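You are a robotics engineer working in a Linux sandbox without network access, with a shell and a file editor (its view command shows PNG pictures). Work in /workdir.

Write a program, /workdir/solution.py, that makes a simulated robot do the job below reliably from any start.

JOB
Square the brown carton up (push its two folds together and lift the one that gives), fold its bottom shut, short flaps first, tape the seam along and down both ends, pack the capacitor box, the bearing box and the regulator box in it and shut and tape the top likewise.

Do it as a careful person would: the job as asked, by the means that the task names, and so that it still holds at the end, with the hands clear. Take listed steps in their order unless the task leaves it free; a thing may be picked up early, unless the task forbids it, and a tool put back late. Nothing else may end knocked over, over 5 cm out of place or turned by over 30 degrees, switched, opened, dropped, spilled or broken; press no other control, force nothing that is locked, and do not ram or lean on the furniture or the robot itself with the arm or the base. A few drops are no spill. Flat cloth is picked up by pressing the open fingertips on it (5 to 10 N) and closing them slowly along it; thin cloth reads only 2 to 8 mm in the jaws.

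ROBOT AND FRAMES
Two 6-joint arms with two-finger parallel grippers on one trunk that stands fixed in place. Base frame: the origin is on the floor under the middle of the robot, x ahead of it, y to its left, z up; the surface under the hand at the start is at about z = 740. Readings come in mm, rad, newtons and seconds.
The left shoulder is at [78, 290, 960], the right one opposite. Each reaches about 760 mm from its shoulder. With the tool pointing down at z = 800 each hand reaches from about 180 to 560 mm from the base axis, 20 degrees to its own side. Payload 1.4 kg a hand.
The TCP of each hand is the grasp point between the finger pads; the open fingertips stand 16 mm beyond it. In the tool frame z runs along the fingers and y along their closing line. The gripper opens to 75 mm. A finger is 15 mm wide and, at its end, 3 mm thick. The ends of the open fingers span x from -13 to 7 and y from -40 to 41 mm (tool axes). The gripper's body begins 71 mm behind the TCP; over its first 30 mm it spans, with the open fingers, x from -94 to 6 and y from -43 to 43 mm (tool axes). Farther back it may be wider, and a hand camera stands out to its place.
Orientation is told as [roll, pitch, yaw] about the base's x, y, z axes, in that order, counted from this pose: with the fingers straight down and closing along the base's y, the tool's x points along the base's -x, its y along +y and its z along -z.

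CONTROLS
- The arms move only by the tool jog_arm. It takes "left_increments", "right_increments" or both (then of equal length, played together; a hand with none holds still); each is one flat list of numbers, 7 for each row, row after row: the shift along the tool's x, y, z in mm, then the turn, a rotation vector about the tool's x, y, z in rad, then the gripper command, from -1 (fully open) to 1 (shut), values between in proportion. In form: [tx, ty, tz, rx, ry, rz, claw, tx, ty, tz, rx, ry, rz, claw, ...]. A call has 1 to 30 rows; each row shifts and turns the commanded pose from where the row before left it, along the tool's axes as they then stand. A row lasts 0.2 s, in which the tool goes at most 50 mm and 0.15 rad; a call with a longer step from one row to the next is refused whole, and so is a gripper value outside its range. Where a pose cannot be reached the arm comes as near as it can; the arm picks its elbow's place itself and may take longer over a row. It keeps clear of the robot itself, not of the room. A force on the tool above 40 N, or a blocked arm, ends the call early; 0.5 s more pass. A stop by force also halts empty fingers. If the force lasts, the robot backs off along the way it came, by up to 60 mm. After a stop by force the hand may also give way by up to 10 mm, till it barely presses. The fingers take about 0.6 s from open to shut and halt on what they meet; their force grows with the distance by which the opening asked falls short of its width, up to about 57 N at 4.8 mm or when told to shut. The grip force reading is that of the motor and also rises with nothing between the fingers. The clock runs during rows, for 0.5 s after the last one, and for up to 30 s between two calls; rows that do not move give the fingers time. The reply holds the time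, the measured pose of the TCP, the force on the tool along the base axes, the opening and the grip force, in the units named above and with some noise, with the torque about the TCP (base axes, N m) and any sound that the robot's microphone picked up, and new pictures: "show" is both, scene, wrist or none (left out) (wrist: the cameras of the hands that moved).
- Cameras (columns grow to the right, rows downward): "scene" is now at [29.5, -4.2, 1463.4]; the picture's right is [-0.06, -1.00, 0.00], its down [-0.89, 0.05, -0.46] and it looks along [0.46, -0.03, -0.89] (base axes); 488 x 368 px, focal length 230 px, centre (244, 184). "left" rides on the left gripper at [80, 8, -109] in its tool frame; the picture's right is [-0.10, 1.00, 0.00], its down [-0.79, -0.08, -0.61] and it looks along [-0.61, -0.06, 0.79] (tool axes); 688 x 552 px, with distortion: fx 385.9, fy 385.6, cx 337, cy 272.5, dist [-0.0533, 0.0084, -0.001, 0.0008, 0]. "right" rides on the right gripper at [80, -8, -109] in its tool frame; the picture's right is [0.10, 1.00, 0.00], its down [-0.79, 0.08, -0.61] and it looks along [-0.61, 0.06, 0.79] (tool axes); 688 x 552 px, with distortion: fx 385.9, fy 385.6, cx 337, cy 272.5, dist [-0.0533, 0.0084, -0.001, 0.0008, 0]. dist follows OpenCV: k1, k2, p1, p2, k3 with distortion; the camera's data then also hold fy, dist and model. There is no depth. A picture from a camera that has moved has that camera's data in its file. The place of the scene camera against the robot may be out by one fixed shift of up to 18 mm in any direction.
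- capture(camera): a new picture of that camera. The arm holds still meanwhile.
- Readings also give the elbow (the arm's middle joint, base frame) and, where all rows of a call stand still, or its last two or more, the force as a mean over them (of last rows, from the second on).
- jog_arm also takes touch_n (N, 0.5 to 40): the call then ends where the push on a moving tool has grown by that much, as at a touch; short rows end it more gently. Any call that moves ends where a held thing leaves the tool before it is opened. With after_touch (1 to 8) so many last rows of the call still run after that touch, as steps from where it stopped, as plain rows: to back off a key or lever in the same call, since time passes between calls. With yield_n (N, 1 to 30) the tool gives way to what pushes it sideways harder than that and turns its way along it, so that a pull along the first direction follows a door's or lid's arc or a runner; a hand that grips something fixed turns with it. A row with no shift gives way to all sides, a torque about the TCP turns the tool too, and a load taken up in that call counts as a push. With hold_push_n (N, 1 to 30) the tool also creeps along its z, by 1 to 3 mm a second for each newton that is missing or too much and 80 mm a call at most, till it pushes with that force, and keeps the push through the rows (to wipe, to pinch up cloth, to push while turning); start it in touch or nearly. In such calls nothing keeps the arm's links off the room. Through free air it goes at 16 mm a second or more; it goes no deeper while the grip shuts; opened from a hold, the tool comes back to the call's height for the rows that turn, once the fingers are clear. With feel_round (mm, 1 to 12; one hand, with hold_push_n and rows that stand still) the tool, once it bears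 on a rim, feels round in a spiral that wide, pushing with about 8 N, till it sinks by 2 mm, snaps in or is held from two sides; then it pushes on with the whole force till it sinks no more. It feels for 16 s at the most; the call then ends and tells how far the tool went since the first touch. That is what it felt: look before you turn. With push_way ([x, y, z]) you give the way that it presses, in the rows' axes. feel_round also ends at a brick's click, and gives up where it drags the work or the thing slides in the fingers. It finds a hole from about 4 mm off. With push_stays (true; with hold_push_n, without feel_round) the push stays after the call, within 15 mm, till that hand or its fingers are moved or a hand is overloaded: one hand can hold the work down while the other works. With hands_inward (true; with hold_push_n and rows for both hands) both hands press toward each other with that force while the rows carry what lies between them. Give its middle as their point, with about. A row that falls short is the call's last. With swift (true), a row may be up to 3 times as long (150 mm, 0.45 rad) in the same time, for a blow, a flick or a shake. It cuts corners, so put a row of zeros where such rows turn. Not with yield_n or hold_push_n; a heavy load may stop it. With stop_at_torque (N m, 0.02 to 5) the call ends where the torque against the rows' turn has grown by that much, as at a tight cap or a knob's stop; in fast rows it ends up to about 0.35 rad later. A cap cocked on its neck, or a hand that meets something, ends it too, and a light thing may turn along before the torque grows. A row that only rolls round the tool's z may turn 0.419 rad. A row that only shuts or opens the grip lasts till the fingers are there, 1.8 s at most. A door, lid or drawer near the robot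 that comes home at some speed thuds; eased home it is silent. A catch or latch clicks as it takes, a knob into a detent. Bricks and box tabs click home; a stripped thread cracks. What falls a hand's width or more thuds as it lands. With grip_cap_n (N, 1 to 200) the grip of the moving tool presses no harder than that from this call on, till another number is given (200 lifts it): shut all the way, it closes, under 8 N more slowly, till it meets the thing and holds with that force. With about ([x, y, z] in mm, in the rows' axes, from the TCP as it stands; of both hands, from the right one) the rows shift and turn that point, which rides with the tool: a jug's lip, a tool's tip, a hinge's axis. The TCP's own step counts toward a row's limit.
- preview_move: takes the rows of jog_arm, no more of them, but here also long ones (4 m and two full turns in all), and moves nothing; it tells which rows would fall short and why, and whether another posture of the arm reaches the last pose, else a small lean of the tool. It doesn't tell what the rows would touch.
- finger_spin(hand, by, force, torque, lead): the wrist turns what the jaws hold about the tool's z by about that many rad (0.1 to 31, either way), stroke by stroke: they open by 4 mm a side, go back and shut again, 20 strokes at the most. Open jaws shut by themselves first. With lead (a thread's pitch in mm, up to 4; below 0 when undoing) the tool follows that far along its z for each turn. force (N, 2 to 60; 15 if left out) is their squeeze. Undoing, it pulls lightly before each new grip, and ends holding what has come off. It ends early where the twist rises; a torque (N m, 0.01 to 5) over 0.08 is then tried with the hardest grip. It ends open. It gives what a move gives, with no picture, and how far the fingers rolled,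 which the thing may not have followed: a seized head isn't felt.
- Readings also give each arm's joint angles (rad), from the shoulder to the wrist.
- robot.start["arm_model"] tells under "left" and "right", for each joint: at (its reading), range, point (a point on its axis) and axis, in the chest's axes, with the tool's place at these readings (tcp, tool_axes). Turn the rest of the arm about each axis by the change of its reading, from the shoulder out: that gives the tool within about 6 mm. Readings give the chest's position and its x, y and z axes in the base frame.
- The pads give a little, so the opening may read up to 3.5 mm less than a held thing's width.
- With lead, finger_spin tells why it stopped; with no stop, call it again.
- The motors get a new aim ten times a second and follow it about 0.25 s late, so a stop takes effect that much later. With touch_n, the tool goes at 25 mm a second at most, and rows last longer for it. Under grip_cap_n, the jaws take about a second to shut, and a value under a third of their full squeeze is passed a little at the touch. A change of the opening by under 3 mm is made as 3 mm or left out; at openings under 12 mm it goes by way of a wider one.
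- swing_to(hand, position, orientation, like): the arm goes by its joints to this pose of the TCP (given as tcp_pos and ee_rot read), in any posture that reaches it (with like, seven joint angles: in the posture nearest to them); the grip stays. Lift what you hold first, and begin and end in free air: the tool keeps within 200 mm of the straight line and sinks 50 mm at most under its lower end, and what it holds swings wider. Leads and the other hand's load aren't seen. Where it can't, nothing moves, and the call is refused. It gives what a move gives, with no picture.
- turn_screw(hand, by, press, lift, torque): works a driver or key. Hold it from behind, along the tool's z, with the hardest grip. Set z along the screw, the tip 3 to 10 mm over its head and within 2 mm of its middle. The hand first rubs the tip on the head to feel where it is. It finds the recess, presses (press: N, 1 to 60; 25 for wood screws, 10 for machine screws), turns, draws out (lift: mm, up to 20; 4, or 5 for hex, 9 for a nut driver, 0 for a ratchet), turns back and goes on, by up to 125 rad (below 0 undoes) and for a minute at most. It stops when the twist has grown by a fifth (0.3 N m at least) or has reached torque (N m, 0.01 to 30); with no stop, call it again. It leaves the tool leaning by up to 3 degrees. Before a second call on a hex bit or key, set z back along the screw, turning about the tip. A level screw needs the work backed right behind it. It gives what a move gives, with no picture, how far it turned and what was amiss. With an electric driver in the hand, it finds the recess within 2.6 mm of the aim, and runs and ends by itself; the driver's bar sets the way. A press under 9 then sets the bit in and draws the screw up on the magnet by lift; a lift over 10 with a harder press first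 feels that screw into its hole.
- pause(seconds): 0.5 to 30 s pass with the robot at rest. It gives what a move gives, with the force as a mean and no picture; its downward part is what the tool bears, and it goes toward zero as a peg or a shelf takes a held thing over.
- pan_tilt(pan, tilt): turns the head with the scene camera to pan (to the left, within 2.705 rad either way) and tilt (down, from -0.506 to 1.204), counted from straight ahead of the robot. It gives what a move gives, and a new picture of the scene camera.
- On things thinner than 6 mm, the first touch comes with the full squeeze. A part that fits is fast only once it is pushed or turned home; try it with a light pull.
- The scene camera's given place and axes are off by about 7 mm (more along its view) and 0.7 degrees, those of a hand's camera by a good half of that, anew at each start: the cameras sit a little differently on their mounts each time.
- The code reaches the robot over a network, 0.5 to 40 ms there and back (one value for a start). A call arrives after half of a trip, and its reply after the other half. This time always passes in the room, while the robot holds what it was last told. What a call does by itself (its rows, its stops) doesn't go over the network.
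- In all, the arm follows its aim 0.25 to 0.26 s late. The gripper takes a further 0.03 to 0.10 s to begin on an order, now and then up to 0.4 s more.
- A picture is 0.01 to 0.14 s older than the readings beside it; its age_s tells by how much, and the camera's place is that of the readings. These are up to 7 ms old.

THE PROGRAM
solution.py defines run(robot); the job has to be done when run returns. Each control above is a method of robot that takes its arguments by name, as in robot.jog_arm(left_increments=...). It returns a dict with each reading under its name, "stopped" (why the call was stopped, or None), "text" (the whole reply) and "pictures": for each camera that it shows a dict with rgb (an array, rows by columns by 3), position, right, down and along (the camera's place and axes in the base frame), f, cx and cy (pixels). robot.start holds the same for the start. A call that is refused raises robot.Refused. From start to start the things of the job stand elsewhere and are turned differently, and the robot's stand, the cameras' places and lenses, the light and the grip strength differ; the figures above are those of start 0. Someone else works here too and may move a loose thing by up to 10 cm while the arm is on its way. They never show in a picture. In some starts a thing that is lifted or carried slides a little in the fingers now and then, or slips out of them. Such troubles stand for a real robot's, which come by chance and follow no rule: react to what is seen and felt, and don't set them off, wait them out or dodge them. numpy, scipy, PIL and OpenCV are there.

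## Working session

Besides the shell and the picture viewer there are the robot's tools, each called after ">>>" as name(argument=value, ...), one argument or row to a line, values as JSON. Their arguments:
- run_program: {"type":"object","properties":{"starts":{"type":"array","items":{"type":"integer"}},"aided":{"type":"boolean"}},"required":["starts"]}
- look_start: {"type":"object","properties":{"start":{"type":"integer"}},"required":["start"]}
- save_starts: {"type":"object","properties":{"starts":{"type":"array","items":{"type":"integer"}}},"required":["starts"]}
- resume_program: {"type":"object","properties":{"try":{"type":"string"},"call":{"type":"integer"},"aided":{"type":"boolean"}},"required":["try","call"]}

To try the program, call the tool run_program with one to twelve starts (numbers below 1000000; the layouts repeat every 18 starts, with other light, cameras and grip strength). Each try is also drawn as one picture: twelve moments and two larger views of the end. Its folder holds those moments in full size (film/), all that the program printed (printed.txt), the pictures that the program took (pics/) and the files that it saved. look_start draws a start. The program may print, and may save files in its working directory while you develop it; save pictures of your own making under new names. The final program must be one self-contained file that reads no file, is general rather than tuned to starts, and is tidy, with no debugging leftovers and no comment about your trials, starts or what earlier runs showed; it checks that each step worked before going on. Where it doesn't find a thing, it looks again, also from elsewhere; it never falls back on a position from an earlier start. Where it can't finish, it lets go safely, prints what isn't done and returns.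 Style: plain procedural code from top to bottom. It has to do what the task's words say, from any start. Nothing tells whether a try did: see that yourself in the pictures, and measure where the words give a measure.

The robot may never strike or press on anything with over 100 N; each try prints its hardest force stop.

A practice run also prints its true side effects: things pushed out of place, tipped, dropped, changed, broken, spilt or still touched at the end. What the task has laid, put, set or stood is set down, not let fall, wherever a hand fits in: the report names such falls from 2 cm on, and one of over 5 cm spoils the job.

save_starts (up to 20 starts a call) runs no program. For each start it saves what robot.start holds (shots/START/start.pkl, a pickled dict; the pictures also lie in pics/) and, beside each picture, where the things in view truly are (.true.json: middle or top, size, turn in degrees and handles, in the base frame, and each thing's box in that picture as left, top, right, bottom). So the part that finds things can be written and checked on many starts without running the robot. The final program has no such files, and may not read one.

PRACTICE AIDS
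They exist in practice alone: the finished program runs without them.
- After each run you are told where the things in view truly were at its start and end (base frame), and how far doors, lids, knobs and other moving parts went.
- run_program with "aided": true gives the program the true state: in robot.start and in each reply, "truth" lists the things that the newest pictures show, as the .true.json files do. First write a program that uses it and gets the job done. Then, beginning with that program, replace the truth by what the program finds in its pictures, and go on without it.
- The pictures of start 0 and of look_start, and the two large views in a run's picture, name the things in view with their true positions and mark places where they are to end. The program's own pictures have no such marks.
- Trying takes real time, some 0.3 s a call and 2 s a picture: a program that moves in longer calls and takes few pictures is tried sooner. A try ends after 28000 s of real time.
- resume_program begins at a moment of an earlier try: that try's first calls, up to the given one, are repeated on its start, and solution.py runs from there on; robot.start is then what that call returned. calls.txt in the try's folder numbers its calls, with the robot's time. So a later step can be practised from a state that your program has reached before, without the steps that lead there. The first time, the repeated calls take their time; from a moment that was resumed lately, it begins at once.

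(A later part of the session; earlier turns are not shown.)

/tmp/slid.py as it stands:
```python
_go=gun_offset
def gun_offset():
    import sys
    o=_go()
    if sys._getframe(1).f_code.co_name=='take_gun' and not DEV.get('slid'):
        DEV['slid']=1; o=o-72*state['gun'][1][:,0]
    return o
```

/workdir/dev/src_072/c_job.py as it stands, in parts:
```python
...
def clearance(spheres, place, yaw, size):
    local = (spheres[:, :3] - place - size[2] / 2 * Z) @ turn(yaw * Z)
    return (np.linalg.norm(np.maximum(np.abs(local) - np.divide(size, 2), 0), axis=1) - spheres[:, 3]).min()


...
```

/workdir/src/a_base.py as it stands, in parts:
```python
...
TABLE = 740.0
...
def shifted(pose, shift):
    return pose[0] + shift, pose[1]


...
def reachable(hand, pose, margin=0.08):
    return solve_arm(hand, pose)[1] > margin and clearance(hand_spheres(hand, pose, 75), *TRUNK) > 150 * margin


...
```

```bash
cd /workdir/src; ../l 115 | grep -v "v carton\| roll " | cut -c1-200
```

```text
#### 115_start104
 253 == tape the bottom t=390 real=0 | w=87 bb=46 bf=43 bl=95 br=98 [407 -259 866] yaw -55
 257 offset tape gun right [2 -6 5] [-1 -2 0] 0.67 [407 -259]
 260 gun held [-69 -5 5]
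 265 shade 0.33751822 | w=87 bb=46 bf=43 bl=95 br=98 [405 -256 866] yaw -55
 265 offset carton left [-9 -2 9] [-5 2 2] 0.87 [405 -256]
 272 pressed [1.9 -0.4 2.2] | w=87 bb=90 bf=90 bl=95 br=98 [406 -256 867] yaw -55
 274 shade 0.0 | w=87 bb=90 bf=90 bl=95 [406 -256 866] yaw -55
 274 shade 0.0 | w=87 bb=90 bf=90 bl=95 [406 -256 866] yaw -55
 276 sighted 0.38 | w=87 bb=90 bf=90 bl=95 [406 -256 866] yaw -55 roller [153 45 -62] lean -6 true [150 43 -57]
 276 !! the tape gun does not sit in the hand as it was taken | w=87 bb=90 bf=90 bl=95 [406 -256 866] yaw -55
 285 !! the right hand cannot reach [462 -529 1269] | w=87 bb=53 bf=53 bl=95 br=98 [405 -254 866] yaw -56
 293 !! the right hand cannot reach [462 -529 1269] | w=87 bb=53 bf=53 bl=95 br=98 [405 -254 866] yaw -56
 ## 296 ['heard: thud', 'stopped in row 4 (right hand): the held thing left the tool; the commanded pose is now the measured one']
 296 !! what was held slipped out of the fingers | w=87 bb=53 bf=53 bl=95 br=98 [405 -254 866] yaw -56
 311 offset tape gun right [-2 0 -3] [-6 -4 -3] 0.93 [405 -254]
 320 offset tape gun right [3 -5 5] [-1 -2 0] 0.67 [405 -254]
 323 gun held [1 -5 4]
 ## 325 ['stopped in row 12 (right hand): the held thing left the tool; the commanded pose is now the measured one']
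 325 !! what was held slipped out of the fingers | w=87 bb=53 bf=53 br=98 [389 -160 866] yaw -69
require:327 < move:263 < take_gun:1320 < tape_seam:1565 < attempt:1722 RuntimeError('what was held slipped out of the fingers')
 325 failed | w=87 bb=53 bf=53 br=98 [389 -160 866] yaw -69
```

```bash
cd /workdir/src; ./sub c_job.py <<'E'
            if (spheres[:, 2] - spheres[:, 3]).min() > TABLE + 25 and clearance(spheres, carton["at"], carton["yaw"], bulk) > 30:
                break
===>
            room = min((spheres[:, 2] - spheres[:, 3]).min() - TABLE + 5, clearance(spheres, carton["at"], carton["yaw"], bulk))
            if room > 30 or not reachable("right", shifted(aim, (lift + 10) * Z), -0.1):
                break
=====
    """Tries a step up to four times, and lets go before each new try."""
    for left in reversed(range(4)):
===>
    """Tries a step up to seven times, and lets go before each new try."""
    for left in reversed(range(7)):
E
sed -n '/^def stand_up/,/^def slide_carton/p' c_job.py; EXTRA=/tmp/slid.py NODRY=1 ./mk 1 114_start104 253 114_start97 51
```

```text
def stand_up(stance, goal, yaw):
    """Pinches the upper near flap of the lying carton and stands the carton on its far side."""
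    look_at_carton()
    carton, (along, across) = state["carton"], carton_axes()
    if carton["stance"] == stance:
        return
    wall = WIDTH * blend(along, Z, np.degrees(carton["skew"]))
    start = carton["at"] + wall + 5 * Z - 89 * across
    R = axes(blend(across, -Z, 8), along)
    move({"right": route("right", (start - 30 * across + 130 * Z, R))
          + [(start - 52 * across + height * Z, R) for height in (60, 10)]}, opening=75)
    confirm_carton()
    move({"right": [(start, R)]}, step=20)
    take_hold("right", "flap", BOARD)
    edge = carton["at"] + (HEIGHT / 2 + (FLAP if stance == "inverted" else BOARD / 2)) * across
    foot = goal - turn(-np.pi / 2 * along) @ wall / 2 - BOARD * across

    def tipped(angle, lag=0):
        way = min(angle / 70, 1)
        pivot = edge + way * (foot - edge) + (12 * np.sin(np.pi * way) + 6 * np.sin(2 * rad(angle))) * Z
        swing = turn(way * (yaw - carton["yaw"]) * Z)
        tip = pivot + turn(-rad(angle) * along) @ (start - edge)
        return goal + swing @ (tip - goal), swing @ turn(-rad(angle - lag) * along) @ R

    move({"right": [tipped(angle) for angle in (14, 28, 42, 56, 70)]}, step=25, spin=0.1)
    carton.update(stance=stance, at=goal, yaw=yaw)
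    move({"right": [tipped(80, 4), tipped(90, 14)]}, step=12)
    note("tipped")
    grip("right", 60)
    move({"right": [shifted(tipped(90, 35), 80 * Z)]})
    step_aside("right")
    look_at_carton()
    if np.linalg.norm(carton["at"] - goal) > 55:
        carton["stance"] = "lying"
    require(carton["stance"] == stance, "the carton does not stand")


def lead_carton(path, step, twist=0.0):
    """Takes the carton between two fingertips on its end walls and leads their midpoint along (place, direction)s."""
    def station(middle, yaw, force, spare=0, rise=0):
        along, aims = turn(yaw * Z) @ X, {}
        for hand, side in SIDE.items():
            tip = middle - side * (LENGTH / 2 + BOARD + spare) * along + rise * Z
            aims[hand] = poker(hand, tip, turn(side * twist * Z) @ along, side * 38, side * force * along)
        return aims

    first, last = path[0], path[-1]
    move({hand: route(hand, station(*first, 0, 45, 90)[hand], station(*first, 0, 25)[hand]) for hand in SIDE}, opening=0)
    confirm_carton()
    move(together(station(*first, 0), station(*first, 8)), step=10)
    move(together(*(station(*numbers, 8) for numbers in path), station(*last, 0), station(*last, 0, 25)), step=step, spin=0.1)
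    move({hand: route(hand, station(*last, 0, 45, 90)[hand], aside(hand)) for hand in SIDE})


def slide_carton(site):
```

>>> resume_program(
  try="114_start104",
  call=253,
  aided=true,
)

```text
start 104: the program ran to its end; ended at 568 s after 118 calls; force stops 0; side effects: pk gun is still touched; picture: runs/116_start104/film.png
truly, at the start (base frame, mm): brown carton middle [417.0, -188.0, 742.0], turned -61.0 degrees; capacitor box middle [414.0, 105.0, 758.0], turned -90.0 degrees; brown carton inside top [378.0, -210.0, 818.0], turned -61.0 degrees; bearing box middle [513.0, 166.0, 754.0], turned 126.0 degrees; regulator box middle [618.0, -21.0, 762.0], turned -139.0 degrees; brown carton left bottom flap middle [325.0, -199.0, 748.0], turned to 0.0 degrees (shut 90.0, open 0.0); brown carton front bottom flap middle [339.0, -231.0, 742.0], turned to 0.0 degrees (shut 90.0, open 0.0); brown carton left wall middle [400.0, -158.0, 748.0], turned to 2.0 degrees (shut 90.0, open 0.0); brown carton back bottom flap middle [412.0, -362.0, 751.0], turned to 0.0 degrees (shut 90.0, open 0.0); brown carton back wall middle [489.0, -319.0, 751.0], turned to 178.0 degrees (shut 90.0, open 0.0); brown carton left top flap middle [474.0, -116.0, 748.0], turned to 0.0 degrees (shut 90.0, open 0.0); brown carton front top flap middle [495.0, -145.0, 742.0], turned to 0.0 degrees (shut 90.0, open 0.0); brown carton back top flap middle [567.0, -276.0, 751.0], turned to 0.0 degrees (shut 90.0, open 0.0)
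truly, at the end (base frame, mm): brown carton middle [342.0, -297.0, 866.0], turned -54.0 degrees; capacitor box middle [389.0, 352.0, 758.0], turned -5.0 degrees; brown carton inside top [404.0, -252.0, 911.0], turned -54.0 degrees; bearing box middle [309.0, 284.0, 754.0], turned 176.0 degrees; regulator box middle [468.0, 277.0, 762.0], turned -60.0 degrees; red tape gun middle [466.0, -530.0, 936.0], turned 43.0 degrees; brown carton right wall middle [472.0, -345.0, 866.0], turned to 87.4 degrees (shut 90.0, open 0.0); brown carton right bottom flap middle [451.0, -314.0, 908.0], turned to 97.9 degrees (shut 90.0, open 0.0); brown carton front bottom flap middle [373.0, -275.0, 917.0], turned to 90.4 degrees (shut 90.0, open 0.0); brown carton back bottom flap middle [439.0, -235.0, 917.0], turned to 90.5 degrees (shut 90.0, open 0.0); brown carton front top flap middle [343.0, -297.0, 778.0], turned to 0.4 degrees (shut 90.0, open 0.0); brown carton back wall middle [470.0, -212.0, 866.0], turned to 92.6 degrees (shut 90.0, open 0.0); brown carton left bottom flap middle [362.0, -196.0, 910.0], turned to 95.2 degrees (shut 90.0, open 0.0); brown carton left wall middle [341.0, -164.0, 866.0], turned to 87.4 degrees (shut 90.0, open 0.0); brown carton left top flap middle [341.0, -165.0, 782.0], turned to 1.0 degrees (shut 90.0, open 0.0); carton leaflet middle [813.0, -321.0, 873.0], turned -84.0 degrees
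truly, parts that move: brown carton left bottom flap turns from 90 (shut) to 0 (open) degrees: 0 at the start, 0 to 95.3 on the way, 95.2 at the end; brown carton front bottom flap turns from 90 (shut) to 0 (open) degrees: 0 at the start, 0 to 90.4 on the way, 90.4 at the end; brown carton left wall turns from 90 (shut) to 0 (open) degrees: 2 at the start, 2 to 87.4 on the way, 87.4 at the end; brown carton back bottom flap turns from 90 (shut) to 0 (open) degrees: 0 at the start, 0 to 90.5 on the way, 90.5 at the end; brown carton back wall turns from 90 (shut) to 0 (open) degrees: 178 at the start, 92.6 to 178 on the way, 92.6 at the end; brown carton left top flap turns from 90 (shut) to 0 (open) degrees: 0 at the start, 0 to 1 on the way, 1 at the end; brown carton front top flap turns from 90 (shut) to 0 (open) degrees: 0 at the start, 0 to 1.4 on the way, 0.4 at the end; brown carton back top flap turns from 90 (shut) to 0 (open) degrees: 0 at the start, 0 to 0.5 on the way, 0.5 at the end
```

>>> resume_program(
  try="114_start97",
  call=51,
  aided=true,
)

```text
start 97: the program ran to its end; ended at 77 s after 13 calls; force stops 0; side effects: none; picture: runs/117_start97/film.png
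truly, at the start (base frame, mm): capacitor box middle [398.0, 137.0, 758.0], turned -139.0 degrees; brown carton inside top [296.0, -208.0, 818.0], turned -99.0 degrees; bearing box middle [274.0, 27.0, 754.0], turned -77.0 degrees; regulator box middle [506.0, 126.0, 762.0], turned 81.0 degrees; brown carton back wall middle [316.0, -363.0, 751.0], turned to 178.0 degrees (shut 90.0, open 0.0); brown carton back top flap middle [404.0, -377.0, 751.0], turned to 0.0 degrees (shut 90.0, open 0.0); brown carton back bottom flap middle [228.0, -348.0, 751.0], turned to 0.0 degrees (shut 90.0, open 0.0); brown carton front top flap middle [428.0, -229.0, 742.0], turned to 0.0 degrees (shut 90.0, open 0.0); brown carton left wall middle [346.0, -180.0, 748.0], turned to 2.0 degrees (shut 90.0, open 0.0); brown carton left top flap middle [430.0, -194.0, 748.0], turned to 0.0 degrees (shut 90.0, open 0.0); brown carton front bottom flap middle [253.0, -200.0, 742.0], turned to 0.0 degrees (shut 90.0, open 0.0); brown carton left bottom flap middle [262.0, -166.0, 748.0], turned to 0.0 degrees (shut 90.0, open 0.0); red tape gun middle [354.0, -616.0, 769.0], turned 10.0 degrees; carton leaflet middle [719.0, -250.0, 873.0], turned -90.0 degrees
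truly, at the end (base frame, mm): brown carton middle [340.0, -215.0, 742.0], turned -99.0 degrees; capacitor box middle [276.0, 283.0, 758.0], turned -179.0 degrees; brown carton inside top [296.0, -208.0, 818.0], turned -99.0 degrees; bearing box middle [443.0, 282.0, 754.0], turned 0.0 degrees; regulator box middle [345.0, 346.0, 762.0], turned -177.0 degrees; red tape gun middle [354.0, -616.0, 769.0], turned 10.0 degrees; brown carton back bottom flap middle [228.0, -348.0, 751.0], turned to 0.0 degrees (shut 90.0, open 0.0); brown carton back wall middle [316.0, -363.0, 751.0], turned to 178.0 degrees (shut 90.0, open 0.0); brown carton back top flap middle [404.0, -377.0, 751.0], turned to 0.0 degrees (shut 90.0, open 0.0); brown carton front bottom flap middle [253.0, -200.0, 742.0], turned to 0.0 degrees (shut 90.0, open 0.0); brown carton left bottom flap middle [262.0, -166.0, 748.0], turned to 0.0 degrees (shut 90.0, open 0.0); brown carton left wall middle [346.0, -180.0, 748.0], turned to 2.0 degrees (shut 90.0, open 0.0)
truly, parts that move: brown carton back wall turns from 90 (shut) to 0 (open) degrees: 178 at the start, 178 to 178 on the way, 178 at the end; brown carton back top flap turns from 90 (shut) to 0 (open) degrees: 0 at the start, 0 to 0 on the way, 0 at the end; brown carton back bottom flap turns from 90 (shut) to 0 (open) degrees: 0 at the start, 0 to 0 on the way, 0 at the end; brown carton front top flap turns from 90 (shut) to 0 (open) degrees: 0 at the start, 0 to 0 on the way, 0 at the end; brown carton left wall turns from 90 (shut) to 0 (open) degrees: 2 at the start, 2 to 2 on the way, 2 at the end; brown carton left top flap turns from 90 (shut) to 0 (open) degrees: 0 at the start, 0 to 0 on the way, 0 at the end; brown carton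 front bottom flap turns from 90 (shut) to 0 (open) degrees: 0 at the start, 0 to 0 on the way, 0 at the end; brown carton left bottom flap turns from 90 (shut) to 0 (open) degrees: 0 at the start, 0 to 0 on the way, 0 at the end
```

```bash
cd /workdir/src; ../l 116 | grep -v "v carton\| roll \|shade" | cut -c1-200; ../l 117 | cut -c1-200
```

```text
#### 116_start104
 253 == tape the bottom t=390 real=0 | w=87 bb=46 bf=43 bl=95 br=98 [407 -259 866] yaw -55
 257 offset tape gun right [3 -5 4] [0 -2 1] 0.66 [407 -259]
 260 gun held [-70 -6 3]
 265 offset carton left [-7 -3 9] [-5 2 1] 0.86 [407 -259]
 272 pressed [0.7 0.7 0.9] | w=87 bb=90 bf=90 bl=95 br=98 [407 -259 867] yaw -55
 276 sighted 0.37 | w=87 bb=90 bf=90 bl=95 [407 -259 867] yaw -55 roller [152 70 -56] lean -7 true [146 66 -51]
 276 !! the tape gun does not sit in the hand as it was taken | w=87 bb=90 bf=90 bl=95 [407 -259 867] yaw -55
 294 offset tape gun right [9 -4 -3] [-2 -1 -0] 0.93 [406 -258]
 304 offset tape gun right [1 -5 5] [-1 -2 1] 0.67 [406 -258]
 307 gun held [2 -5 4]
 312 offset carton left [-2 -2 5] [-7 4 1] 0.82 [406 -258]
 319 pressed [4.4 3.8 5.3] | w=87 bb=90 bf=90 bl=95 br=98 [407 -258 866] yaw -55
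 323 sighted 0.57 | w=87 bb=90 bf=90 bl=95 [407 -257 866] yaw -55 roller [162 5 13] lean -6 true [153 5 17]
 347 sighted roller [-72 1] [-74 3] | w=87 bb=90 bf=90 bl=95 [402 -253 866] yaw -56 roller [-63 3 11] lean 52 true [-65 1 13]
 ## 364 ['heard: snap']
 371 tape [30 32 32 32 31 31 32 32 30 29 41 28 25] [406 -255]
 371 == lay the tape gun down after the bottom t=567 real=243 | w=87 bb=90 bf=90 bl=95 [406 -255 867] yaw -54
#### 117_start97
 51 == clear the work place t=60 real=0 | w=2 [328 -289 746] yaw -99
 54 share bearing box 0.48 | w=2 [328 -289 746] yaw -99
 57 again [-0 1 0] | w=2 [328 -289 746] yaw -99
 58 held bearing box [0 -1 0]
 64 == square the carton up t=77 real=16 | w=2 [328 -289 746] yaw -99
```

```bash
cd /workdir/src; ./mk 2>&1 | tail -1; cp -r /workdir/src /workdir/dev/src_118
```

```text
dry end 513 calls 904 s 
```

>>> run_program(
  starts=[112,113,114,115,116,117,118,119,120,121,122,123],
  aided=true,
)

```text
start 112: the program ran to its end; ended at 920 s after 627 calls; force stops 0; side effects: none; picture: runs/118_start112/film.png
truly, at the start (base frame, mm): brown carton middle [440.0, -175.0, 742.0], turned -90.0 degrees; capacitor box middle [302.0, -25.0, 758.0], turned -4.0 degrees; brown carton inside top [395.0, -175.0, 818.0], turned -90.0 degrees; bearing box middle [430.0, 42.0, 754.0], turned 141.0 degrees; regulator box middle [361.0, 126.0, 762.0], turned -96.0 degrees; brown carton front bottom flap middle [351.0, -175.0, 742.0], turned to 0.0 degrees (shut 90.0, open 0.0); brown carton left bottom flap middle [355.0, -140.0, 748.0], turned to 0.0 degrees (shut 90.0, open 0.0); brown carton back bottom flap middle [351.0, -325.0, 751.0], turned to 0.0 degrees (shut 90.0, open 0.0); brown carton left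 wall middle [440.0, -140.0, 748.0], turned to 2.0 degrees (shut 90.0, open 0.0); brown carton back wall middle [440.0, -325.0, 751.0], turned to 178.0 degrees (shut 90.0, open 0.0); brown carton left top flap middle [525.0, -140.0, 748.0], turned to 0.0 degrees (shut 90.0, open 0.0); brown carton front top flap middle [529.0, -175.0, 742.0], turned to 0.0 degrees (shut 90.0, open 0.0); brown carton back top flap middle [529.0, -325.0, 751.0], turned to 0.0 degrees (shut 90.0, open 0.0)
truly, at the end (base frame, mm): brown carton middle [509.0, -61.0, 792.0], turned -88.0 degrees; red tape gun middle [458.0, -618.0, 769.0], turned 12.0 degrees; brown carton left wall middle [428.0, 44.0, 792.0], turned to 87.4 degrees (shut 90.0, open 0.0); brown carton left top flap middle [432.0, 6.0, 838.0], turned to 91.2 degrees (shut 90.0, open 0.0)
truly, parts that move: brown carton front bottom flap turns from 90 (shut) to 0 (open) degrees: 0 at the start, -5.4 to 90.3 on the way, 90.1 at the end; brown carton left bottom flap turns from 90 (shut) to 0 (open) degrees: 0 at the start, 0 to 172 on the way, 89.8 at the end; brown carton back bottom flap turns from 90 (shut) to 0 (open) degrees: 0 at the start, -5.3 to 90.3 on the way, 90.1 at the end; brown carton left wall turns from 90 (shut) to 0 (open) degrees: 2 at the start, 2 to 135 on the way, 87.4 at the end; brown carton back wall turns from 90 (shut) to 0 (open) degrees: 178 at the start, 45 to 178 on the way, 92.6 at the end; brown carton left top flap turns from 90 (shut) to 0 (open) degrees: 0 at the start, -1.5 to 172 on the way, 91.2 at the end; brown carton front top flap turns from 90 (shut) to 0 (open) degrees: 0 at the start, -5.8 to 90.4 on the way, 90.3 at the end; brown carton back top flap turns from 90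 (shut) to 0 (open) degrees: 0 at the start, -5 to 90.4 on the way, 90.4 at the end

start 113: the program ran to its end; ended at 884 s after 607 calls; force stops 0; side effects: none; picture: runs/118_start113/film.png
truly, at the start (base frame, mm): brown carton middle [459.0, -12.0, 742.0], turned -102.0 degrees; capacitor box middle [323.0, 314.0, 758.0], turned -18.0 degrees; brown carton inside top [415.0, -3.0, 818.0], turned -102.0 degrees; bearing box middle [309.0, 151.0, 754.0], turned 96.0 degrees; regulator box middle [514.0, 247.0, 762.0], turned 131.0 degrees; brown carton back bottom flap middle [342.0, -141.0, 751.0], turned to 0.0 degrees (shut 90.0, open 0.0); brown carton back wall middle [429.0, -159.0, 751.0], turned to 178.0 degrees (shut 90.0, open 0.0); brown carton front bottom flap middle [372.0, 6.0, 742.0], turned to 0.0 degrees (shut 90.0, open 0.0); brown carton left bottom flap middle [383.0, 39.0, 748.0], turned to 0.0 degrees (shut 90.0, open 0.0); brown carton left wall middle [466.0, 22.0, 748.0], turned to 2.0 degrees (shut 90.0, open 0.0); brown carton back top flap middle [516.0, -177.0, 751.0], turned to 0.0 degrees (shut 90.0, open 0.0); brown carton front top flap middle [546.0, -30.0, 742.0], turned to 0.0 degrees (shut 90.0, open 0.0); brown carton left top flap middle [549.0, 5.0, 748.0], turned to 0.0 degrees (shut 90.0, open 0.0); red tape gun middle [511.0, -462.0, 769.0], turned 13.0 degrees
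truly, at the end (base frame, mm): brown carton middle [512.0, -58.0, 792.0], turned -85.0 degrees; red tape gun middle [519.0, -464.0, 769.0], turned 10.0 degrees; brown carton left wall middle [426.0, 44.0, 792.0], turned to 87.4 degrees (shut 90.0, open 0.0); brown carton left top flap middle [431.0, 6.0, 836.0], turned to 95.2 degrees (shut 90.0, open 0.0); brown carton right wall middle [445.0, -179.0, 792.0], turned to 87.4 degrees (shut 90.0, open 0.0)
truly, parts that move: brown carton back bottom flap turns from 90 (shut) to 0 (open) degrees: 0 at the start, -5.3 to 90.6 on the way, 90 at the end; brown carton back wall turns from 90 (shut) to 0 (open) degrees: 178 at the start, 45 to 178 on the way, 92.6 at the end; brown carton front bottom flap turns from 90 (shut) to 0 (open) degrees: 0 at the start, -2.8 to 90.5 on the way, 90.2 at the end; brown carton left bottom flap turns from 90 (shut) to 0 (open) degrees: 0 at the start, 0 to 172 on the way, 89.8 at the end; brown carton left wall turns from 90 (shut) to 0 (open) degrees: 2 at the start, 2 to 135 on the way, 87.4 at the end; brown carton back top flap turns from 90 (shut) to 0 (open) degrees: 0 at the start, -3.2 to 90.3 on the way, 90.2 at the end; brown carton front top flap turns from 90 (shut) to 0 (open) degrees: 0 at the start, -6.2 to 90.5 on the way, 90.4 at the end; brown carton left top flap turns from 90 (shut) to 0 (open) degrees: 0 at the start, -1.7 to 172 on the way, 95.2 at the end

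start 114: the program ran to its end; ended at 868 s after 594 calls; force stops 0; side effects: none; picture: runs/118_start114/film.png
truly, at the start (base frame, mm): brown carton middle [375.0, -150.0, 742.0], turned -81.0 degrees; capacitor box middle [348.0, 160.0, 758.0], turned -73.0 degrees; brown carton inside top [331.0, -157.0, 818.0], turned -81.0 degrees; bearing box middle [414.0, 45.0, 754.0], turned 22.0 degrees; regulator box middle [502.0, 148.0, 762.0], turned 177.0 degrees; brown carton left wall middle [369.0, -115.0, 748.0], turned to 2.0 degrees (shut 90.0, open 0.0); brown carton left bottom flap middle [285.0, -129.0, 748.0], turned to 0.0 degrees (shut 90.0, open 0.0); brown carton front bottom flap middle [287.0, -164.0, 742.0], turned to 0.0 degrees (shut 90.0, open 0.0); brown carton left top flap middle [453.0, -101.0, 748.0], turned to 0.0 degrees (shut 90.0, open 0.0); brown carton back wall middle [399.0, -298.0, 751.0], turned to 178.0 degrees (shut 90.0, open 0.0); brown carton front top flap middle [463.0, -135.0, 742.0], turned to 0.0 degrees (shut 90.0, open 0.0); brown carton back bottom flap middle [311.0, -312.0, 751.0], turned to 0.0 degrees (shut 90.0, open 0.0); brown carton back top flap middle [487.0, -283.0, 751.0], turned to 0.0 degrees (shut 90.0, open 0.0); carton leaflet middle [707.0, -111.0, 873.0], turned -91.0 degrees
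truly, at the end (base frame, mm): brown carton middle [511.0, -66.0, 792.0], turned -88.0 degrees; brown carton left wall middle [431.0, 41.0, 792.0], turned to 87.4 degrees (shut 90.0, open 0.0); red tape gun middle [543.0, -604.0, 769.0], turned 16.0 degrees; brown carton left top flap middle [433.0, 3.0, 836.0], turned to 95.1 degrees (shut 90.0, open 0.0)
truly, parts that move: brown carton left wall turns from 90 (shut) to 0 (open) degrees: 2 at the start, 2 to 135 on the way, 87.4 at the end; brown carton left bottom flap turns from 90 (shut) to 0 (open) degrees: 0 at the start, 0 to 172 on the way, 89.7 at the end; brown carton front bottom flap turns from 90 (shut) to 0 (open) degrees: 0 at the start, -9.8 to 90.4 on the way, 90.2 at the end; brown carton left top flap turns from 90 (shut) to 0 (open) degrees: 0 at the start, 0 to 172 on the way, 95.1 at the end; brown carton back wall turns from 90 (shut) to 0 (open) degrees: 178 at the start, 45 to 178 on the way, 92.6 at the end; brown carton front top flap turns from 90 (shut) to 0 (open) degrees: 0 at the start, -5.4 to 90.5 on the way, 90.4 at the end; brown carton back bottom flap turns from 90 (shut) to 0 (open) degrees: 0 at the start, -5.5 to 90.3 on the way, 90.1 at the end; brown carton back top flap turns from 90 (shut) to 0 (open) degrees: 0 at the start, -7.4 to 90.4 on the way, 90.3 at the end

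start 115: the program ran to its end; ended at 843 s after 571 calls; force stops 0; side effects: none; picture: runs/118_start115/film.png
truly, at the start (base frame, mm): brown carton middle [340.0, -215.0, 742.0], turned -99.0 degrees; capacitor box middle [398.0, 137.0, 758.0], turned -139.0 degrees; brown carton inside top [296.0, -208.0, 818.0], turned -99.0 degrees; bearing box middle [274.0, 27.0, 754.0], turned -77.0 degrees; regulator box middle [506.0, 126.0, 762.0], turned 81.0 degrees; brown carton left wall middle [346.0, -180.0, 748.0], turned to 2.0 degrees (shut 90.0, open 0.0); brown carton front bottom flap middle [253.0, -200.0, 742.0], turned to 0.0 degrees (shut 90.0, open 0.0); brown carton left bottom flap middle [262.0, -166.0, 748.0], turned to 0.0 degrees (shut 90.0, open 0.0); brown carton back wall middle [316.0, -363.0, 751.0], turned to 178.0 degrees (shut 90.0, open 0.0); brown carton back bottom flap middle [228.0, -348.0, 751.0], turned to 0.0 degrees (shut 90.0, open 0.0); brown carton left top flap middle [430.0, -194.0, 748.0], turned to 0.0 degrees (shut 90.0, open 0.0); brown carton front top flap middle [428.0, -229.0, 742.0], turned to 0.0 degrees (shut 90.0, open 0.0); brown carton back top flap middle [404.0, -377.0, 751.0], turned to 0.0 degrees (shut 90.0, open 0.0); red tape gun middle [354.0, -616.0, 769.0], turned 10.0 degrees; carton leaflet middle [719.0, -250.0, 873.0], turned -90.0 degrees
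truly, at the end (base frame, mm): brown carton middle [510.0, -63.0, 792.0], turned -88.0 degrees; red tape gun middle [356.0, -624.0, 769.0], turned 7.0 degrees; brown carton left wall middle [429.0, 42.0, 792.0], turned to 87.4 degrees (shut 90.0, open 0.0); brown carton left top flap middle [433.0, 4.0, 836.0], turned to 94.8 degrees (shut 90.0, open 0.0)
truly, parts that move: brown carton left wall turns from 90 (shut) to 0 (open) degrees: 2 at the start, 2 to 134.2 on the way, 87.4 at the end; brown carton front bottom flap turns from 90 (shut) to 0 (open) degrees: 0 at the start, -5.8 to 90.4 on the way, 90.1 at the end; brown carton left bottom flap turns from 90 (shut) to 0 (open) degrees: 0 at the start, 0 to 172 on the way, 91 at the end; brown carton back wall turns from 90 (shut) to 0 (open) degrees: 178 at the start, 45.8 to 178 on the way, 92.6 at the end; brown carton back bottom flap turns from 90 (shut) to 0 (open) degrees: 0 at the start, -6 to 90.4 on the way, 90.2 at the end; brown carton left top flap turns from 90 (shut) to 0 (open) degrees: 0 at the start, 0 to 172 on the way, 94.8 at the end; brown carton front top flap turns from 90 (shut) to 0 (open) degrees: 0 at the start, -6.1 to 90.5 on the way, 90.4 at the end; brown carton back top flap turns from 90 (shut) to 0 (open) degrees: 0 at the start, -4.2 to 90.4 on the way, 90.2 at the end

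start 116: the program ran to its end; ended at 1000 s after 669 calls; force stops 0; side effects: none; picture: runs/118_start116/film.png
truly, at the start (base frame, mm): brown carton middle [539.0, -193.0, 742.0], turned -103.0 degrees; capacitor box middle [351.0, -29.0, 758.0], turned 142.0 degrees; brown carton inside top [496.0, -183.0, 818.0], turned -103.0 degrees; bearing box middle [372.0, 69.0, 754.0], turned 58.0 degrees; regulator box middle [543.0, 102.0, 762.0], turned -100.0 degrees; brown carton front bottom flap middle [453.0, -173.0, 742.0], turned to 0.0 degrees (shut 90.0, open 0.0); brown carton left bottom flap middle [464.0, -140.0, 748.0], turned to 0.0 degrees (shut 90.0, open 0.0); brown carton back bottom flap middle [418.0, -319.0, 751.0], turned to 0.0 degrees (shut 90.0, open 0.0); brown carton right bottom flap middle [414.0, -354.0, 744.0], turned to -0.0 degrees (shut 90.0, open 0.0); brown carton left wall middle [547.0, -159.0, 748.0], turned to 2.0 degrees (shut 90.0, open 0.0); brown carton back wall middle [505.0, -339.0, 751.0], turned to 178.0 degrees (shut 90.0, open 0.0); brown carton left top flap middle [630.0, -179.0, 748.0], turned to 0.0 degrees (shut 90.0, open 0.0); brown carton front top flap middle [626.0, -214.0, 742.0], turned to 0.0 degrees (shut 90.0, open 0.0); brown carton back top flap middle [591.0, -360.0, 751.0], turned to 0.0 degrees (shut 90.0, open 0.0)
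truly, at the end (base frame, mm): brown carton left wall middle [444.0, 33.0, 792.0], turned to 87.6 degrees (shut 90.0, open 0.0)
truly, parts that move: brown carton front bottom flap turns from 90 (shut) to 0 (open) degrees: 0 at the start, -11.9 to 90.3 on the way, 90 at the end; brown carton left bottom flap turns from 90 (shut) to 0 (open) degrees: 0 at the start, 0 to 168.6 on the way, 89.8 at the end; brown carton back bottom flap turns from 90 (shut) to 0 (open) degrees: 0 at the start, -2.2 to 90.3 on the way, 90 at the end; brown carton right bottom flap turns from 90 (shut) to 0 (open) degrees: -0 at the start, -0.4 to 171 on the way, 89.7 at the end; brown carton left wall turns from 90 (shut) to 0 (open) degrees: 2 at the start, 2 to 135 on the way, 87.6 at the end; brown carton back wall turns from 90 (shut) to 0 (open) degrees: 178 at the start, 45 to 178 on the way, 92.4 at the end; brown carton left top flap turns from 90 (shut) to 0 (open) degrees: 0 at the start, -2.4 to 169.4 on the way, 90 at the end; brown carton front top flap turns from 90 (shut) to 0 (open) degrees: 0 at the start, -2.8 to 90.3 on the way, 90.3 at the end

start 117: the program ran to its end; ended at 848 s after 582 calls; force stops 0; side effects: none; picture: runs/118_start117/film.png
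truly, at the start (base frame, mm): brown carton middle [476.0, -199.0, 742.0], turned -76.0 degrees; capacitor box middle [268.0, -6.0, 758.0], turned -163.0 degrees; brown carton inside top [433.0, -210.0, 818.0], turned -76.0 degrees; bearing box middle [277.0, -84.0, 754.0], turned -130.0 degrees; regulator box middle [531.0, 12.0, 762.0], turned -88.0 degrees; brown carton left bottom flap middle [385.0, -186.0, 748.0], turned to 0.0 degrees (shut 90.0, open 0.0); brown carton front bottom flap middle [390.0, -221.0, 742.0], turned to 0.0 degrees (shut 90.0, open 0.0); brown carton back bottom flap middle [428.0, -366.0, 751.0], turned to 0.0 degrees (shut 90.0, open 0.0); brown carton left wall middle [467.0, -165.0, 748.0], turned to 2.0 degrees (shut 90.0, open 0.0); brown carton back wall middle [514.0, -344.0, 751.0], turned to 178.0 degrees (shut 90.0, open 0.0); brown carton left top flap middle [550.0, -144.0, 748.0], turned to 0.0 degrees (shut 90.0, open 0.0); brown carton front top flap middle [562.0, -177.0, 742.0], turned to 0.0 degrees (shut 90.0, open 0.0); brown carton back top flap middle [600.0, -322.0, 751.0], turned to 0.0 degrees (shut 90.0, open 0.0)
truly, at the end (base frame, mm): brown carton middle [512.0, -66.0, 792.0], turned -89.0 degrees; red tape gun middle [368.0, -672.0, 769.0], turned 16.0 degrees; brown carton left wall middle [433.0, 41.0, 792.0], turned to 88.0 degrees (shut 90.0, open 0.0); brown carton left top flap middle [435.0, 3.0, 836.0], turned to 94.6 degrees (shut 90.0, open 0.0)
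truly, parts that move: brown carton left bottom flap turns from 90 (shut) to 0 (open) degrees: 0 at the start, 0 to 172 on the way, 89.7 at the end; brown carton front bottom flap turns from 90 (shut) to 0 (open) degrees: 0 at the start, -5.7 to 90.3 on the way, 90.1 at the end; brown carton back bottom flap turns from 90 (shut) to 0 (open) degrees: 0 at the start, -3.8 to 90.3 on the way, 90.1 at the end; brown carton left wall turns from 90 (shut) to 0 (open) degrees: 2 at the start, 2 to 135 on the way, 88 at the end; brown carton back wall turns from 90 (shut) to 0 (open) degrees: 178 at the start, 45 to 178 on the way, 92 at the end; brown carton left top flap turns from 90 (shut) to 0 (open) degrees: 0 at the start, -1 to 172 on the way, 94.6 at the end; brown carton front top flap turns from 90 (shut) to 0 (open) degrees: 0 at the start, -5 to 90.5 on the way, 90.5 at the end; brown carton back top flap turns from 90 (shut) to 0 (open) degrees: 0 at the start, -5.6 to 90.4 on the way, 90.4 at the end

start 118: the program ran to its end; ended at 812 s after 553 calls; force stops 0; side effects: none; picture: runs/118_start118/film.png
truly, at the start (base frame, mm): brown carton middle [290.0, -125.0, 742.0], turned -90.0 degrees; capacitor box middle [424.0, 26.0, 758.0], turned -12.0 degrees; brown carton inside top [245.0, -125.0, 818.0], turned -90.0 degrees; bearing box middle [283.0, 155.0, 754.0], turned -90.0 degrees; regulator box middle [427.0, 170.0, 762.0], turned -36.0 degrees; brown carton back top flap middle [379.0, -275.0, 751.0], turned to 0.0 degrees (shut 90.0, open 0.0); brown carton back wall middle [290.0, -275.0, 751.0], turned to 178.0 degrees (shut 90.0, open 0.0); brown carton front top flap middle [379.0, -125.0, 742.0], turned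 to 0.0 degrees (shut 90.0, open 0.0); brown carton left top flap middle [375.0, -90.0, 748.0], turned to 0.0 degrees (shut 90.0, open 0.0); brown carton left wall middle [290.0, -90.0, 748.0], turned to 2.0 degrees (shut 90.0, open 0.0); brown carton back bottom flap middle [201.0, -275.0, 751.0], turned to 0.0 degrees (shut 90.0, open 0.0); brown carton front bottom flap middle [201.0, -125.0, 742.0], turned to 0.0 degrees (shut 90.0, open 0.0); brown carton left bottom flap middle [205.0, -90.0, 748.0], turned to 0.0 degrees (shut 90.0, open 0.0); carton leaflet middle [669.0, -200.0, 873.0], turned -90.0 degrees; red tape gun middle [304.0, -566.0, 769.0], turned 10.0 degrees
truly, at the end (base frame, mm): brown carton middle [510.0, -73.0, 792.0], turned -90.0 degrees; red tape gun middle [299.0, -565.0, 769.0], turned 16.0 degrees; brown carton left wall middle [433.0, 35.0, 792.0], turned to 87.8 degrees (shut 90.0, open 0.0)
truly, parts that move: brown carton back top flap turns from 90 (shut) to 0 (open) degrees: 0 at the start, -8.8 to 90.4 on the way, 90.3 at the end; brown carton back wall turns from 90 (shut) to 0 (open) degrees: 178 at the start, 45 to 178 on the way, 92.2 at the end; brown carton front top flap turns from 90 (shut) to 0 (open) degrees: 0 at the start, -3.9 to 89.5 on the way, 89.5 at the end; brown carton left top flap turns from 90 (shut) to 0 (open) degrees: 0 at the start, 0 to 172 on the way, 92.6 at the end; brown carton left wall turns from 90 (shut) to 0 (open) degrees: 2 at the start, 2 to 135 on the way, 87.8 at the end; brown carton back bottom flap turns from 90 (shut) to 0 (open) degrees: 0 at the start, -4.6 to 89.8 on the way, 89.7 at the end; brown carton front bottom flap turns from 90 (shut) to 0 (open) degrees: 0 at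 the start, -12.8 to 90.4 on the way, 90 at the end; brown carton left bottom flap turns from 90 (shut) to 0 (open) degrees: 0 at the start, 0 to 172 on the way, 90.9 at the end

start 119: the program ran to its end; ended at 1019 s after 676 calls; force stops 0; side effects: none; picture: runs/118_start119/film.png
truly, at the start (base frame, mm): brown carton middle [340.0, -143.0, 742.0], turned -88.0 degrees; capacitor box middle [232.0, 101.0, 758.0], turned -39.0 degrees; brown carton inside top [296.0, -145.0, 818.0], turned -88.0 degrees; bearing box middle [504.0, 117.0, 754.0], turned 130.0 degrees; regulator box middle [437.0, 233.0, 762.0], turned -48.0 degrees; brown carton back wall middle [346.0, -293.0, 751.0], turned to 178.0 degrees (shut 90.0, open 0.0); brown carton left wall middle [339.0, -108.0, 748.0], turned to 2.0 degrees (shut 90.0, open 0.0); brown carton front bottom flap middle [251.0, -147.0, 742.0], turned to 0.0 degrees (shut 90.0, open 0.0); brown carton back bottom flap middle [258.0, -297.0, 751.0], turned to 0.0 degrees (shut 90.0, open 0.0); brown carton left bottom flap middle [254.0, -112.0, 748.0], turned to 0.0 degrees (shut 90.0, open 0.0); brown carton front top flap middle [429.0, -140.0, 742.0], turned to 0.0 degrees (shut 90.0, open 0.0); brown carton back top flap middle [435.0, -289.0, 751.0], turned to 0.0 degrees (shut 90.0, open 0.0); brown carton left top flap middle [423.0, -105.0, 748.0], turned to 0.0 degrees (shut 90.0, open 0.0); carton leaflet middle [710.0, -177.0, 873.0], turned -77.0 degrees; red tape gun middle [367.0, -548.0, 769.0], turned 3.0 degrees
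truly, at the end (base frame, mm): brown carton middle [502.0, -62.0, 792.0], turned -87.0 degrees; red tape gun middle [364.0, -552.0, 769.0], turned -1.0 degrees; brown carton left wall middle [419.0, 43.0, 792.0], turned to 87.4 degrees (shut 90.0, open 0.0); brown carton left top flap middle [423.0, 5.0, 836.0], turned to 95.3 degrees (shut 90.0, open 0.0)
truly, parts that move: brown carton back wall turns from 90 (shut) to 0 (open) degrees: 178 at the start, 45 to 178 on the way, 92.6 at the end; brown carton left wall turns from 90 (shut) to 0 (open) degrees: 2 at the start, 2 to 135 on the way, 87.4 at the end; brown carton front bottom flap turns from 90 (shut) to 0 (open) degrees: 0 at the start, -6.6 to 90.3 on the way, 90 at the end; brown carton back bottom flap turns from 90 (shut) to 0 (open) degrees: 0 at the start, -6.6 to 90.3 on the way, 90.1 at the end; brown carton left bottom flap turns from 90 (shut) to 0 (open) degrees: 0 at the start, 0 to 172 on the way, 90 at the end; brown carton front top flap turns from 90 (shut) to 0 (open) degrees: 0 at the start, -5.9 to 90.4 on the way, 90.4 at the end; brown carton back top flap turns from 90 (shut) to 0 (open) degrees: 0 at the start, -5.8 to 90.4 on the way, 90.3 at the end; brown carton left top flap turns from 90 (shut) to 0 (open) degrees: 0 at the start, 0 to 172 on the way, 95.3 at the end

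start 120: the program ran to its end; ended at 875 s after 603 calls; force stops 0; side effects: none; picture: runs/118_start120/film.png
truly, at the start (base frame, mm): brown carton middle [437.0, -228.0, 742.0], turned -83.0 degrees; capacitor box middle [405.0, -35.0, 758.0], turned -55.0 degrees; brown carton inside top [393.0, -233.0, 818.0], turned -83.0 degrees; bearing box middle [550.0, -30.0, 754.0], turned -40.0 degrees; regulator box middle [605.0, 68.0, 762.0], turned -153.0 degrees; brown carton front bottom flap middle [349.0, -239.0, 742.0], turned to 0.0 degrees (shut 90.0, open 0.0); brown carton left bottom flap middle [349.0, -203.0, 748.0], turned to 0.0 degrees (shut 90.0, open 0.0); brown carton back bottom flap middle [367.0, -387.0, 751.0], turned to 0.0 degrees (shut 90.0, open 0.0); brown carton left wall middle [433.0, -193.0, 748.0], turned to 2.0 degrees (shut 90.0, open 0.0); brown carton back wall middle [455.0, -377.0, 751.0], turned to 178.0 degrees (shut 90.0, open 0.0); brown carton left top flap middle [517.0, -183.0, 748.0], turned to 0.0 degrees (shut 90.0, open 0.0); brown carton front top flap middle [525.0, -217.0, 742.0], turned to 0.0 degrees (shut 90.0, open 0.0); brown carton back top flap middle [543.0, -366.0, 751.0], turned to 0.0 degrees (shut 90.0, open 0.0); red tape gun middle [496.0, -626.0, 769.0], turned 8.0 degrees
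truly, at the end (base frame, mm): brown carton middle [513.0, -80.0, 792.0], turned -90.0 degrees; red tape gun middle [487.0, -638.0, 769.0], turned 5.0 degrees; brown carton left wall middle [435.0, 29.0, 792.0], turned to 88.1 degrees (shut 90.0, open 0.0)
truly, parts that move: brown carton front bottom flap turns from 90 (shut) to 0 (open) degrees: 0 at the start, -12.2 to 90.3 on the way, 90 at the end; brown carton left bottom flap turns from 90 (shut) to 0 (open) degrees: 0 at the start, 0 to 164.8 on the way, 89.7 at the end; brown carton back bottom flap turns from 90 (shut) to 0 (open) degrees: 0 at the start, -5.8 to 90.3 on the way, 90.1 at the end; brown carton left wall turns from 90 (shut) to 0 (open) degrees: 2 at the start, 2 to 134.2 on the way, 88.1 at the end; brown carton back wall turns from 90 (shut) to 0 (open) degrees: 178 at the start, 45.8 to 178 on the way, 91.9 at the end; brown carton left top flap turns from 90 (shut) to 0 (open) degrees: 0 at the start, -0.6 to 159.7 on the way, 91.4 at the end; brown carton front top flap turns from 90 (shut) to 0 (open) degrees: 0 at the start, -6.6 to 90.4 on the way, 90.3 at the end; brown carton back top flap turns from 90 (shut) to 0 (open) degrees: 0 at the start, -9.5 to 90.5 on the way, 90.4 at the end

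start 121: the program ran to its end; ended at 1078 s after 725 calls; force stops 0; side effects: none; picture: runs/118_start121/film.png
truly, at the start (base frame, mm): brown carton middle [468.0, -87.0, 742.0], turned -102.0 degrees; capacitor box middle [257.0, 167.0, 758.0], turned -68.0 degrees; brown carton inside top [425.0, -78.0, 818.0], turned -102.0 degrees; bearing box middle [605.0, 115.0, 754.0], turned -73.0 degrees; regulator box middle [409.0, 190.0, 762.0], turned 120.0 degrees; brown carton front bottom flap middle [381.0, -69.0, 742.0], turned to 0.0 degrees (shut 90.0, open 0.0); brown carton left bottom flap middle [392.0, -35.0, 748.0], turned to 0.0 degrees (shut 90.0, open 0.0); brown carton back bottom flap middle [350.0, -215.0, 751.0], turned to 0.0 degrees (shut 90.0, open 0.0); brown carton left wall middle [475.0, -53.0, 748.0], turned to 2.0 degrees (shut 90.0, open 0.0); brown carton back wall middle [437.0, -234.0, 751.0], turned to 178.0 degrees (shut 90.0, open 0.0); brown carton front top flap middle [555.0, -106.0, 742.0], turned to 0.0 degrees (shut 90.0, open 0.0); brown carton left top flap middle [559.0, -70.0, 748.0], turned to 0.0 degrees (shut 90.0, open 0.0); brown carton back top flap middle [524.0, -252.0, 751.0], turned to 0.0 degrees (shut 90.0, open 0.0)
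truly, at the end (base frame, mm): brown carton middle [513.0, -61.0, 792.0], turned -86.0 degrees; red tape gun middle [413.0, -572.0, 769.0], turned 11.0 degrees; brown carton left wall middle [429.0, 42.0, 792.0], turned to 87.4 degrees (shut 90.0, open 0.0); brown carton left top flap middle [433.0, 4.0, 836.0], turned to 94.7 degrees (shut 90.0, open 0.0)
truly, parts that move: brown carton front bottom flap turns from 90 (shut) to 0 (open) degrees: 0 at the start, -6.9 to 90.5 on the way, 90.1 at the end; brown carton left bottom flap turns from 90 (shut) to 0 (open) degrees: 0 at the start, 0 to 172 on the way, 91.4 at the end; brown carton back bottom flap turns from 90 (shut) to 0 (open) degrees: 0 at the start, -5.7 to 90.4 on the way, 90.2 at the end; brown carton left wall turns from 90 (shut) to 0 (open) degrees: 2 at the start, 2 to 135 on the way, 87.4 at the end; brown carton back wall turns from 90 (shut) to 0 (open) degrees: 178 at the start, 45 to 178 on the way, 92.6 at the end; brown carton front top flap turns from 90 (shut) to 0 (open) degrees: 0 at the start, -5.2 to 90.5 on the way, 90.4 at the end; brown carton left top flap turns from 90 (shut) to 0 (open) degrees: 0 at the start, 0 to 172 on the way, 94.7 at the end; brown carton back top flap turns from 90 (shut) to 0 (open) degrees: 0 at the start, -5 to 90.5 on the way, 90.4 at the end

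start 122: the program ran to its end; ended at 999 s after 681 calls; force stops 0; side effects: none; picture: runs/118_start122/film.png
truly, at the start (base frame, mm): brown carton middle [417.0, -188.0, 742.0], turned -61.0 degrees; capacitor box middle [414.0, 105.0, 758.0], turned -90.0 degrees; brown carton inside top [378.0, -210.0, 818.0], turned -61.0 degrees; bearing box middle [513.0, 166.0, 754.0], turned 126.0 degrees; regulator box middle [618.0, -21.0, 762.0], turned -139.0 degrees; brown carton left bottom flap middle [325.0, -199.0, 748.0], turned to 0.0 degrees (shut 90.0, open 0.0); brown carton front bottom flap middle [339.0, -231.0, 742.0], turned to 0.0 degrees (shut 90.0, open 0.0); brown carton left wall middle [400.0, -158.0, 748.0], turned to 2.0 degrees (shut 90.0, open 0.0); brown carton back bottom flap middle [412.0, -362.0, 751.0], turned to 0.0 degrees (shut 90.0, open 0.0); brown carton back wall middle [489.0, -319.0, 751.0], turned to 178.0 degrees (shut 90.0, open 0.0); brown carton left top flap middle [474.0, -116.0, 748.0], turned to 0.0 degrees (shut 90.0, open 0.0); brown carton front top flap middle [495.0, -145.0, 742.0], turned to 0.0 degrees (shut 90.0, open 0.0); brown carton back top flap middle [567.0, -276.0, 751.0], turned to 0.0 degrees (shut 90.0, open 0.0)
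truly, at the end (base frame, mm): brown carton middle [510.0, -63.0, 792.0], turned -87.0 degrees; red tape gun middle [467.0, -631.0, 769.0], turned 3.0 degrees; brown carton left wall middle [427.0, 41.0, 792.0], turned to 87.4 degrees (shut 90.0, open 0.0); brown carton left top flap middle [431.0, 3.0, 836.0], turned to 95.2 degrees (shut 90.0, open 0.0)
truly, parts that move: brown carton left bottom flap turns from 90 (shut) to 0 (open) degrees: 0 at the start, 0 to 172 on the way, 91.8 at the end; brown carton front bottom flap turns from 90 (shut) to 0 (open) degrees: 0 at the start, -8.4 to 90.5 on the way, 90.2 at the end; brown carton left wall turns from 90 (shut) to 0 (open) degrees: 2 at the start, 2 to 135 on the way, 87.4 at the end; brown carton back bottom flap turns from 90 (shut) to 0 (open) degrees: 0 at the start, -5.2 to 90.5 on the way, 90.2 at the end; brown carton back wall turns from 90 (shut) to 0 (open) degrees: 178 at the start, 45 to 178 on the way, 92.6 at the end; brown carton left top flap turns from 90 (shut) to 0 (open) degrees: 0 at the start, 0 to 172 on the way, 95.2 at the end; brown carton front top flap turns from 90 (shut) to 0 (open) degrees: 0 at the start, -5 to 90.5 on the way, 90.4 at the end; brown carton back top flap turns from 90 (shut) to 0 (open) degrees: 0 at the start, -6.5 to 90.5 on the way, 90.4 at the end

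start 123: the program ran to its end; ended at 878 s after 595 calls; force stops 0; side effects: none; picture: runs/118_start123/film.png
truly, at the start (base frame, mm): brown carton middle [350.0, 5.0, 742.0], turned -85.0 degrees; capacitor box middle [532.0, 264.0, 758.0], turned 0.0 degrees; brown carton inside top [306.0, 2.0, 818.0], turned -85.0 degrees; bearing box middle [614.0, 100.0, 754.0], turned 90.0 degrees; regulator box middle [438.0, 223.0, 762.0], turned 109.0 degrees; brown carton back bottom flap middle [274.0, -151.0, 751.0], turned to 0.0 degrees (shut 90.0, open 0.0); brown carton front bottom flap middle [262.0, -2.0, 742.0], turned to 0.0 degrees (shut 90.0, open 0.0); brown carton left bottom flap middle [263.0, 33.0, 748.0], turned to 0.0 degrees (shut 90.0, open 0.0); brown carton back wall middle [362.0, -144.0, 751.0], turned to 178.0 degrees (shut 90.0, open 0.0); brown carton left wall middle [348.0, 40.0, 748.0], turned to 2.0 degrees (shut 90.0, open 0.0); brown carton back top flap middle [451.0, -137.0, 751.0], turned to 0.0 degrees (shut 90.0, open 0.0); brown carton front top flap middle [439.0, 12.0, 742.0], turned to 0.0 degrees (shut 90.0, open 0.0); brown carton left top flap middle [432.0, 47.0, 748.0], turned to 0.0 degrees (shut 90.0, open 0.0)
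truly, at the end (base frame, mm): brown carton middle [509.0, -65.0, 792.0], turned -87.0 degrees; red tape gun middle [527.0, -496.0, 769.0], turned 27.0 degrees; brown carton left wall middle [426.0, 39.0, 792.0], turned to 87.4 degrees (shut 90.0, open 0.0); brown carton left top flap middle [430.0, 1.0, 835.0], turned to 95.7 degrees (shut 90.0, open 0.0)
truly, parts that move: brown carton back bottom flap turns from 90 (shut) to 0 (open) degrees: 0 at the start, -5.8 to 90.4 on the way, 90.2 at the end; brown carton front bottom flap turns from 90 (shut) to 0 (open) degrees: 0 at the start, -7.8 to 90.5 on the way, 90.1 at the end; brown carton left bottom flap turns from 90 (shut) to 0 (open) degrees: 0 at the start, 0 to 172 on the way, 89.8 at the end; brown carton back wall turns from 90 (shut) to 0 (open) degrees: 178 at the start, 45 to 178 on the way, 92.6 at the end; brown carton left wall turns from 90 (shut) to 0 (open) degrees: 2 at the start, 2 to 135 on the way, 87.4 at the end; brown carton back top flap turns from 90 (shut) to 0 (open) degrees: 0 at the start, -5 to 90.4 on the way, 90.4 at the end; brown carton front top flap turns from 90 (shut) to 0 (open) degrees: 0 at the start, -5.7 to 90.5 on the way, 90.4 at the end; brown carton left top flap turns from 90 (shut) to 0 (open) degrees: 0 at the start, 0 to 172 on the way, 95.7 at the end
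```

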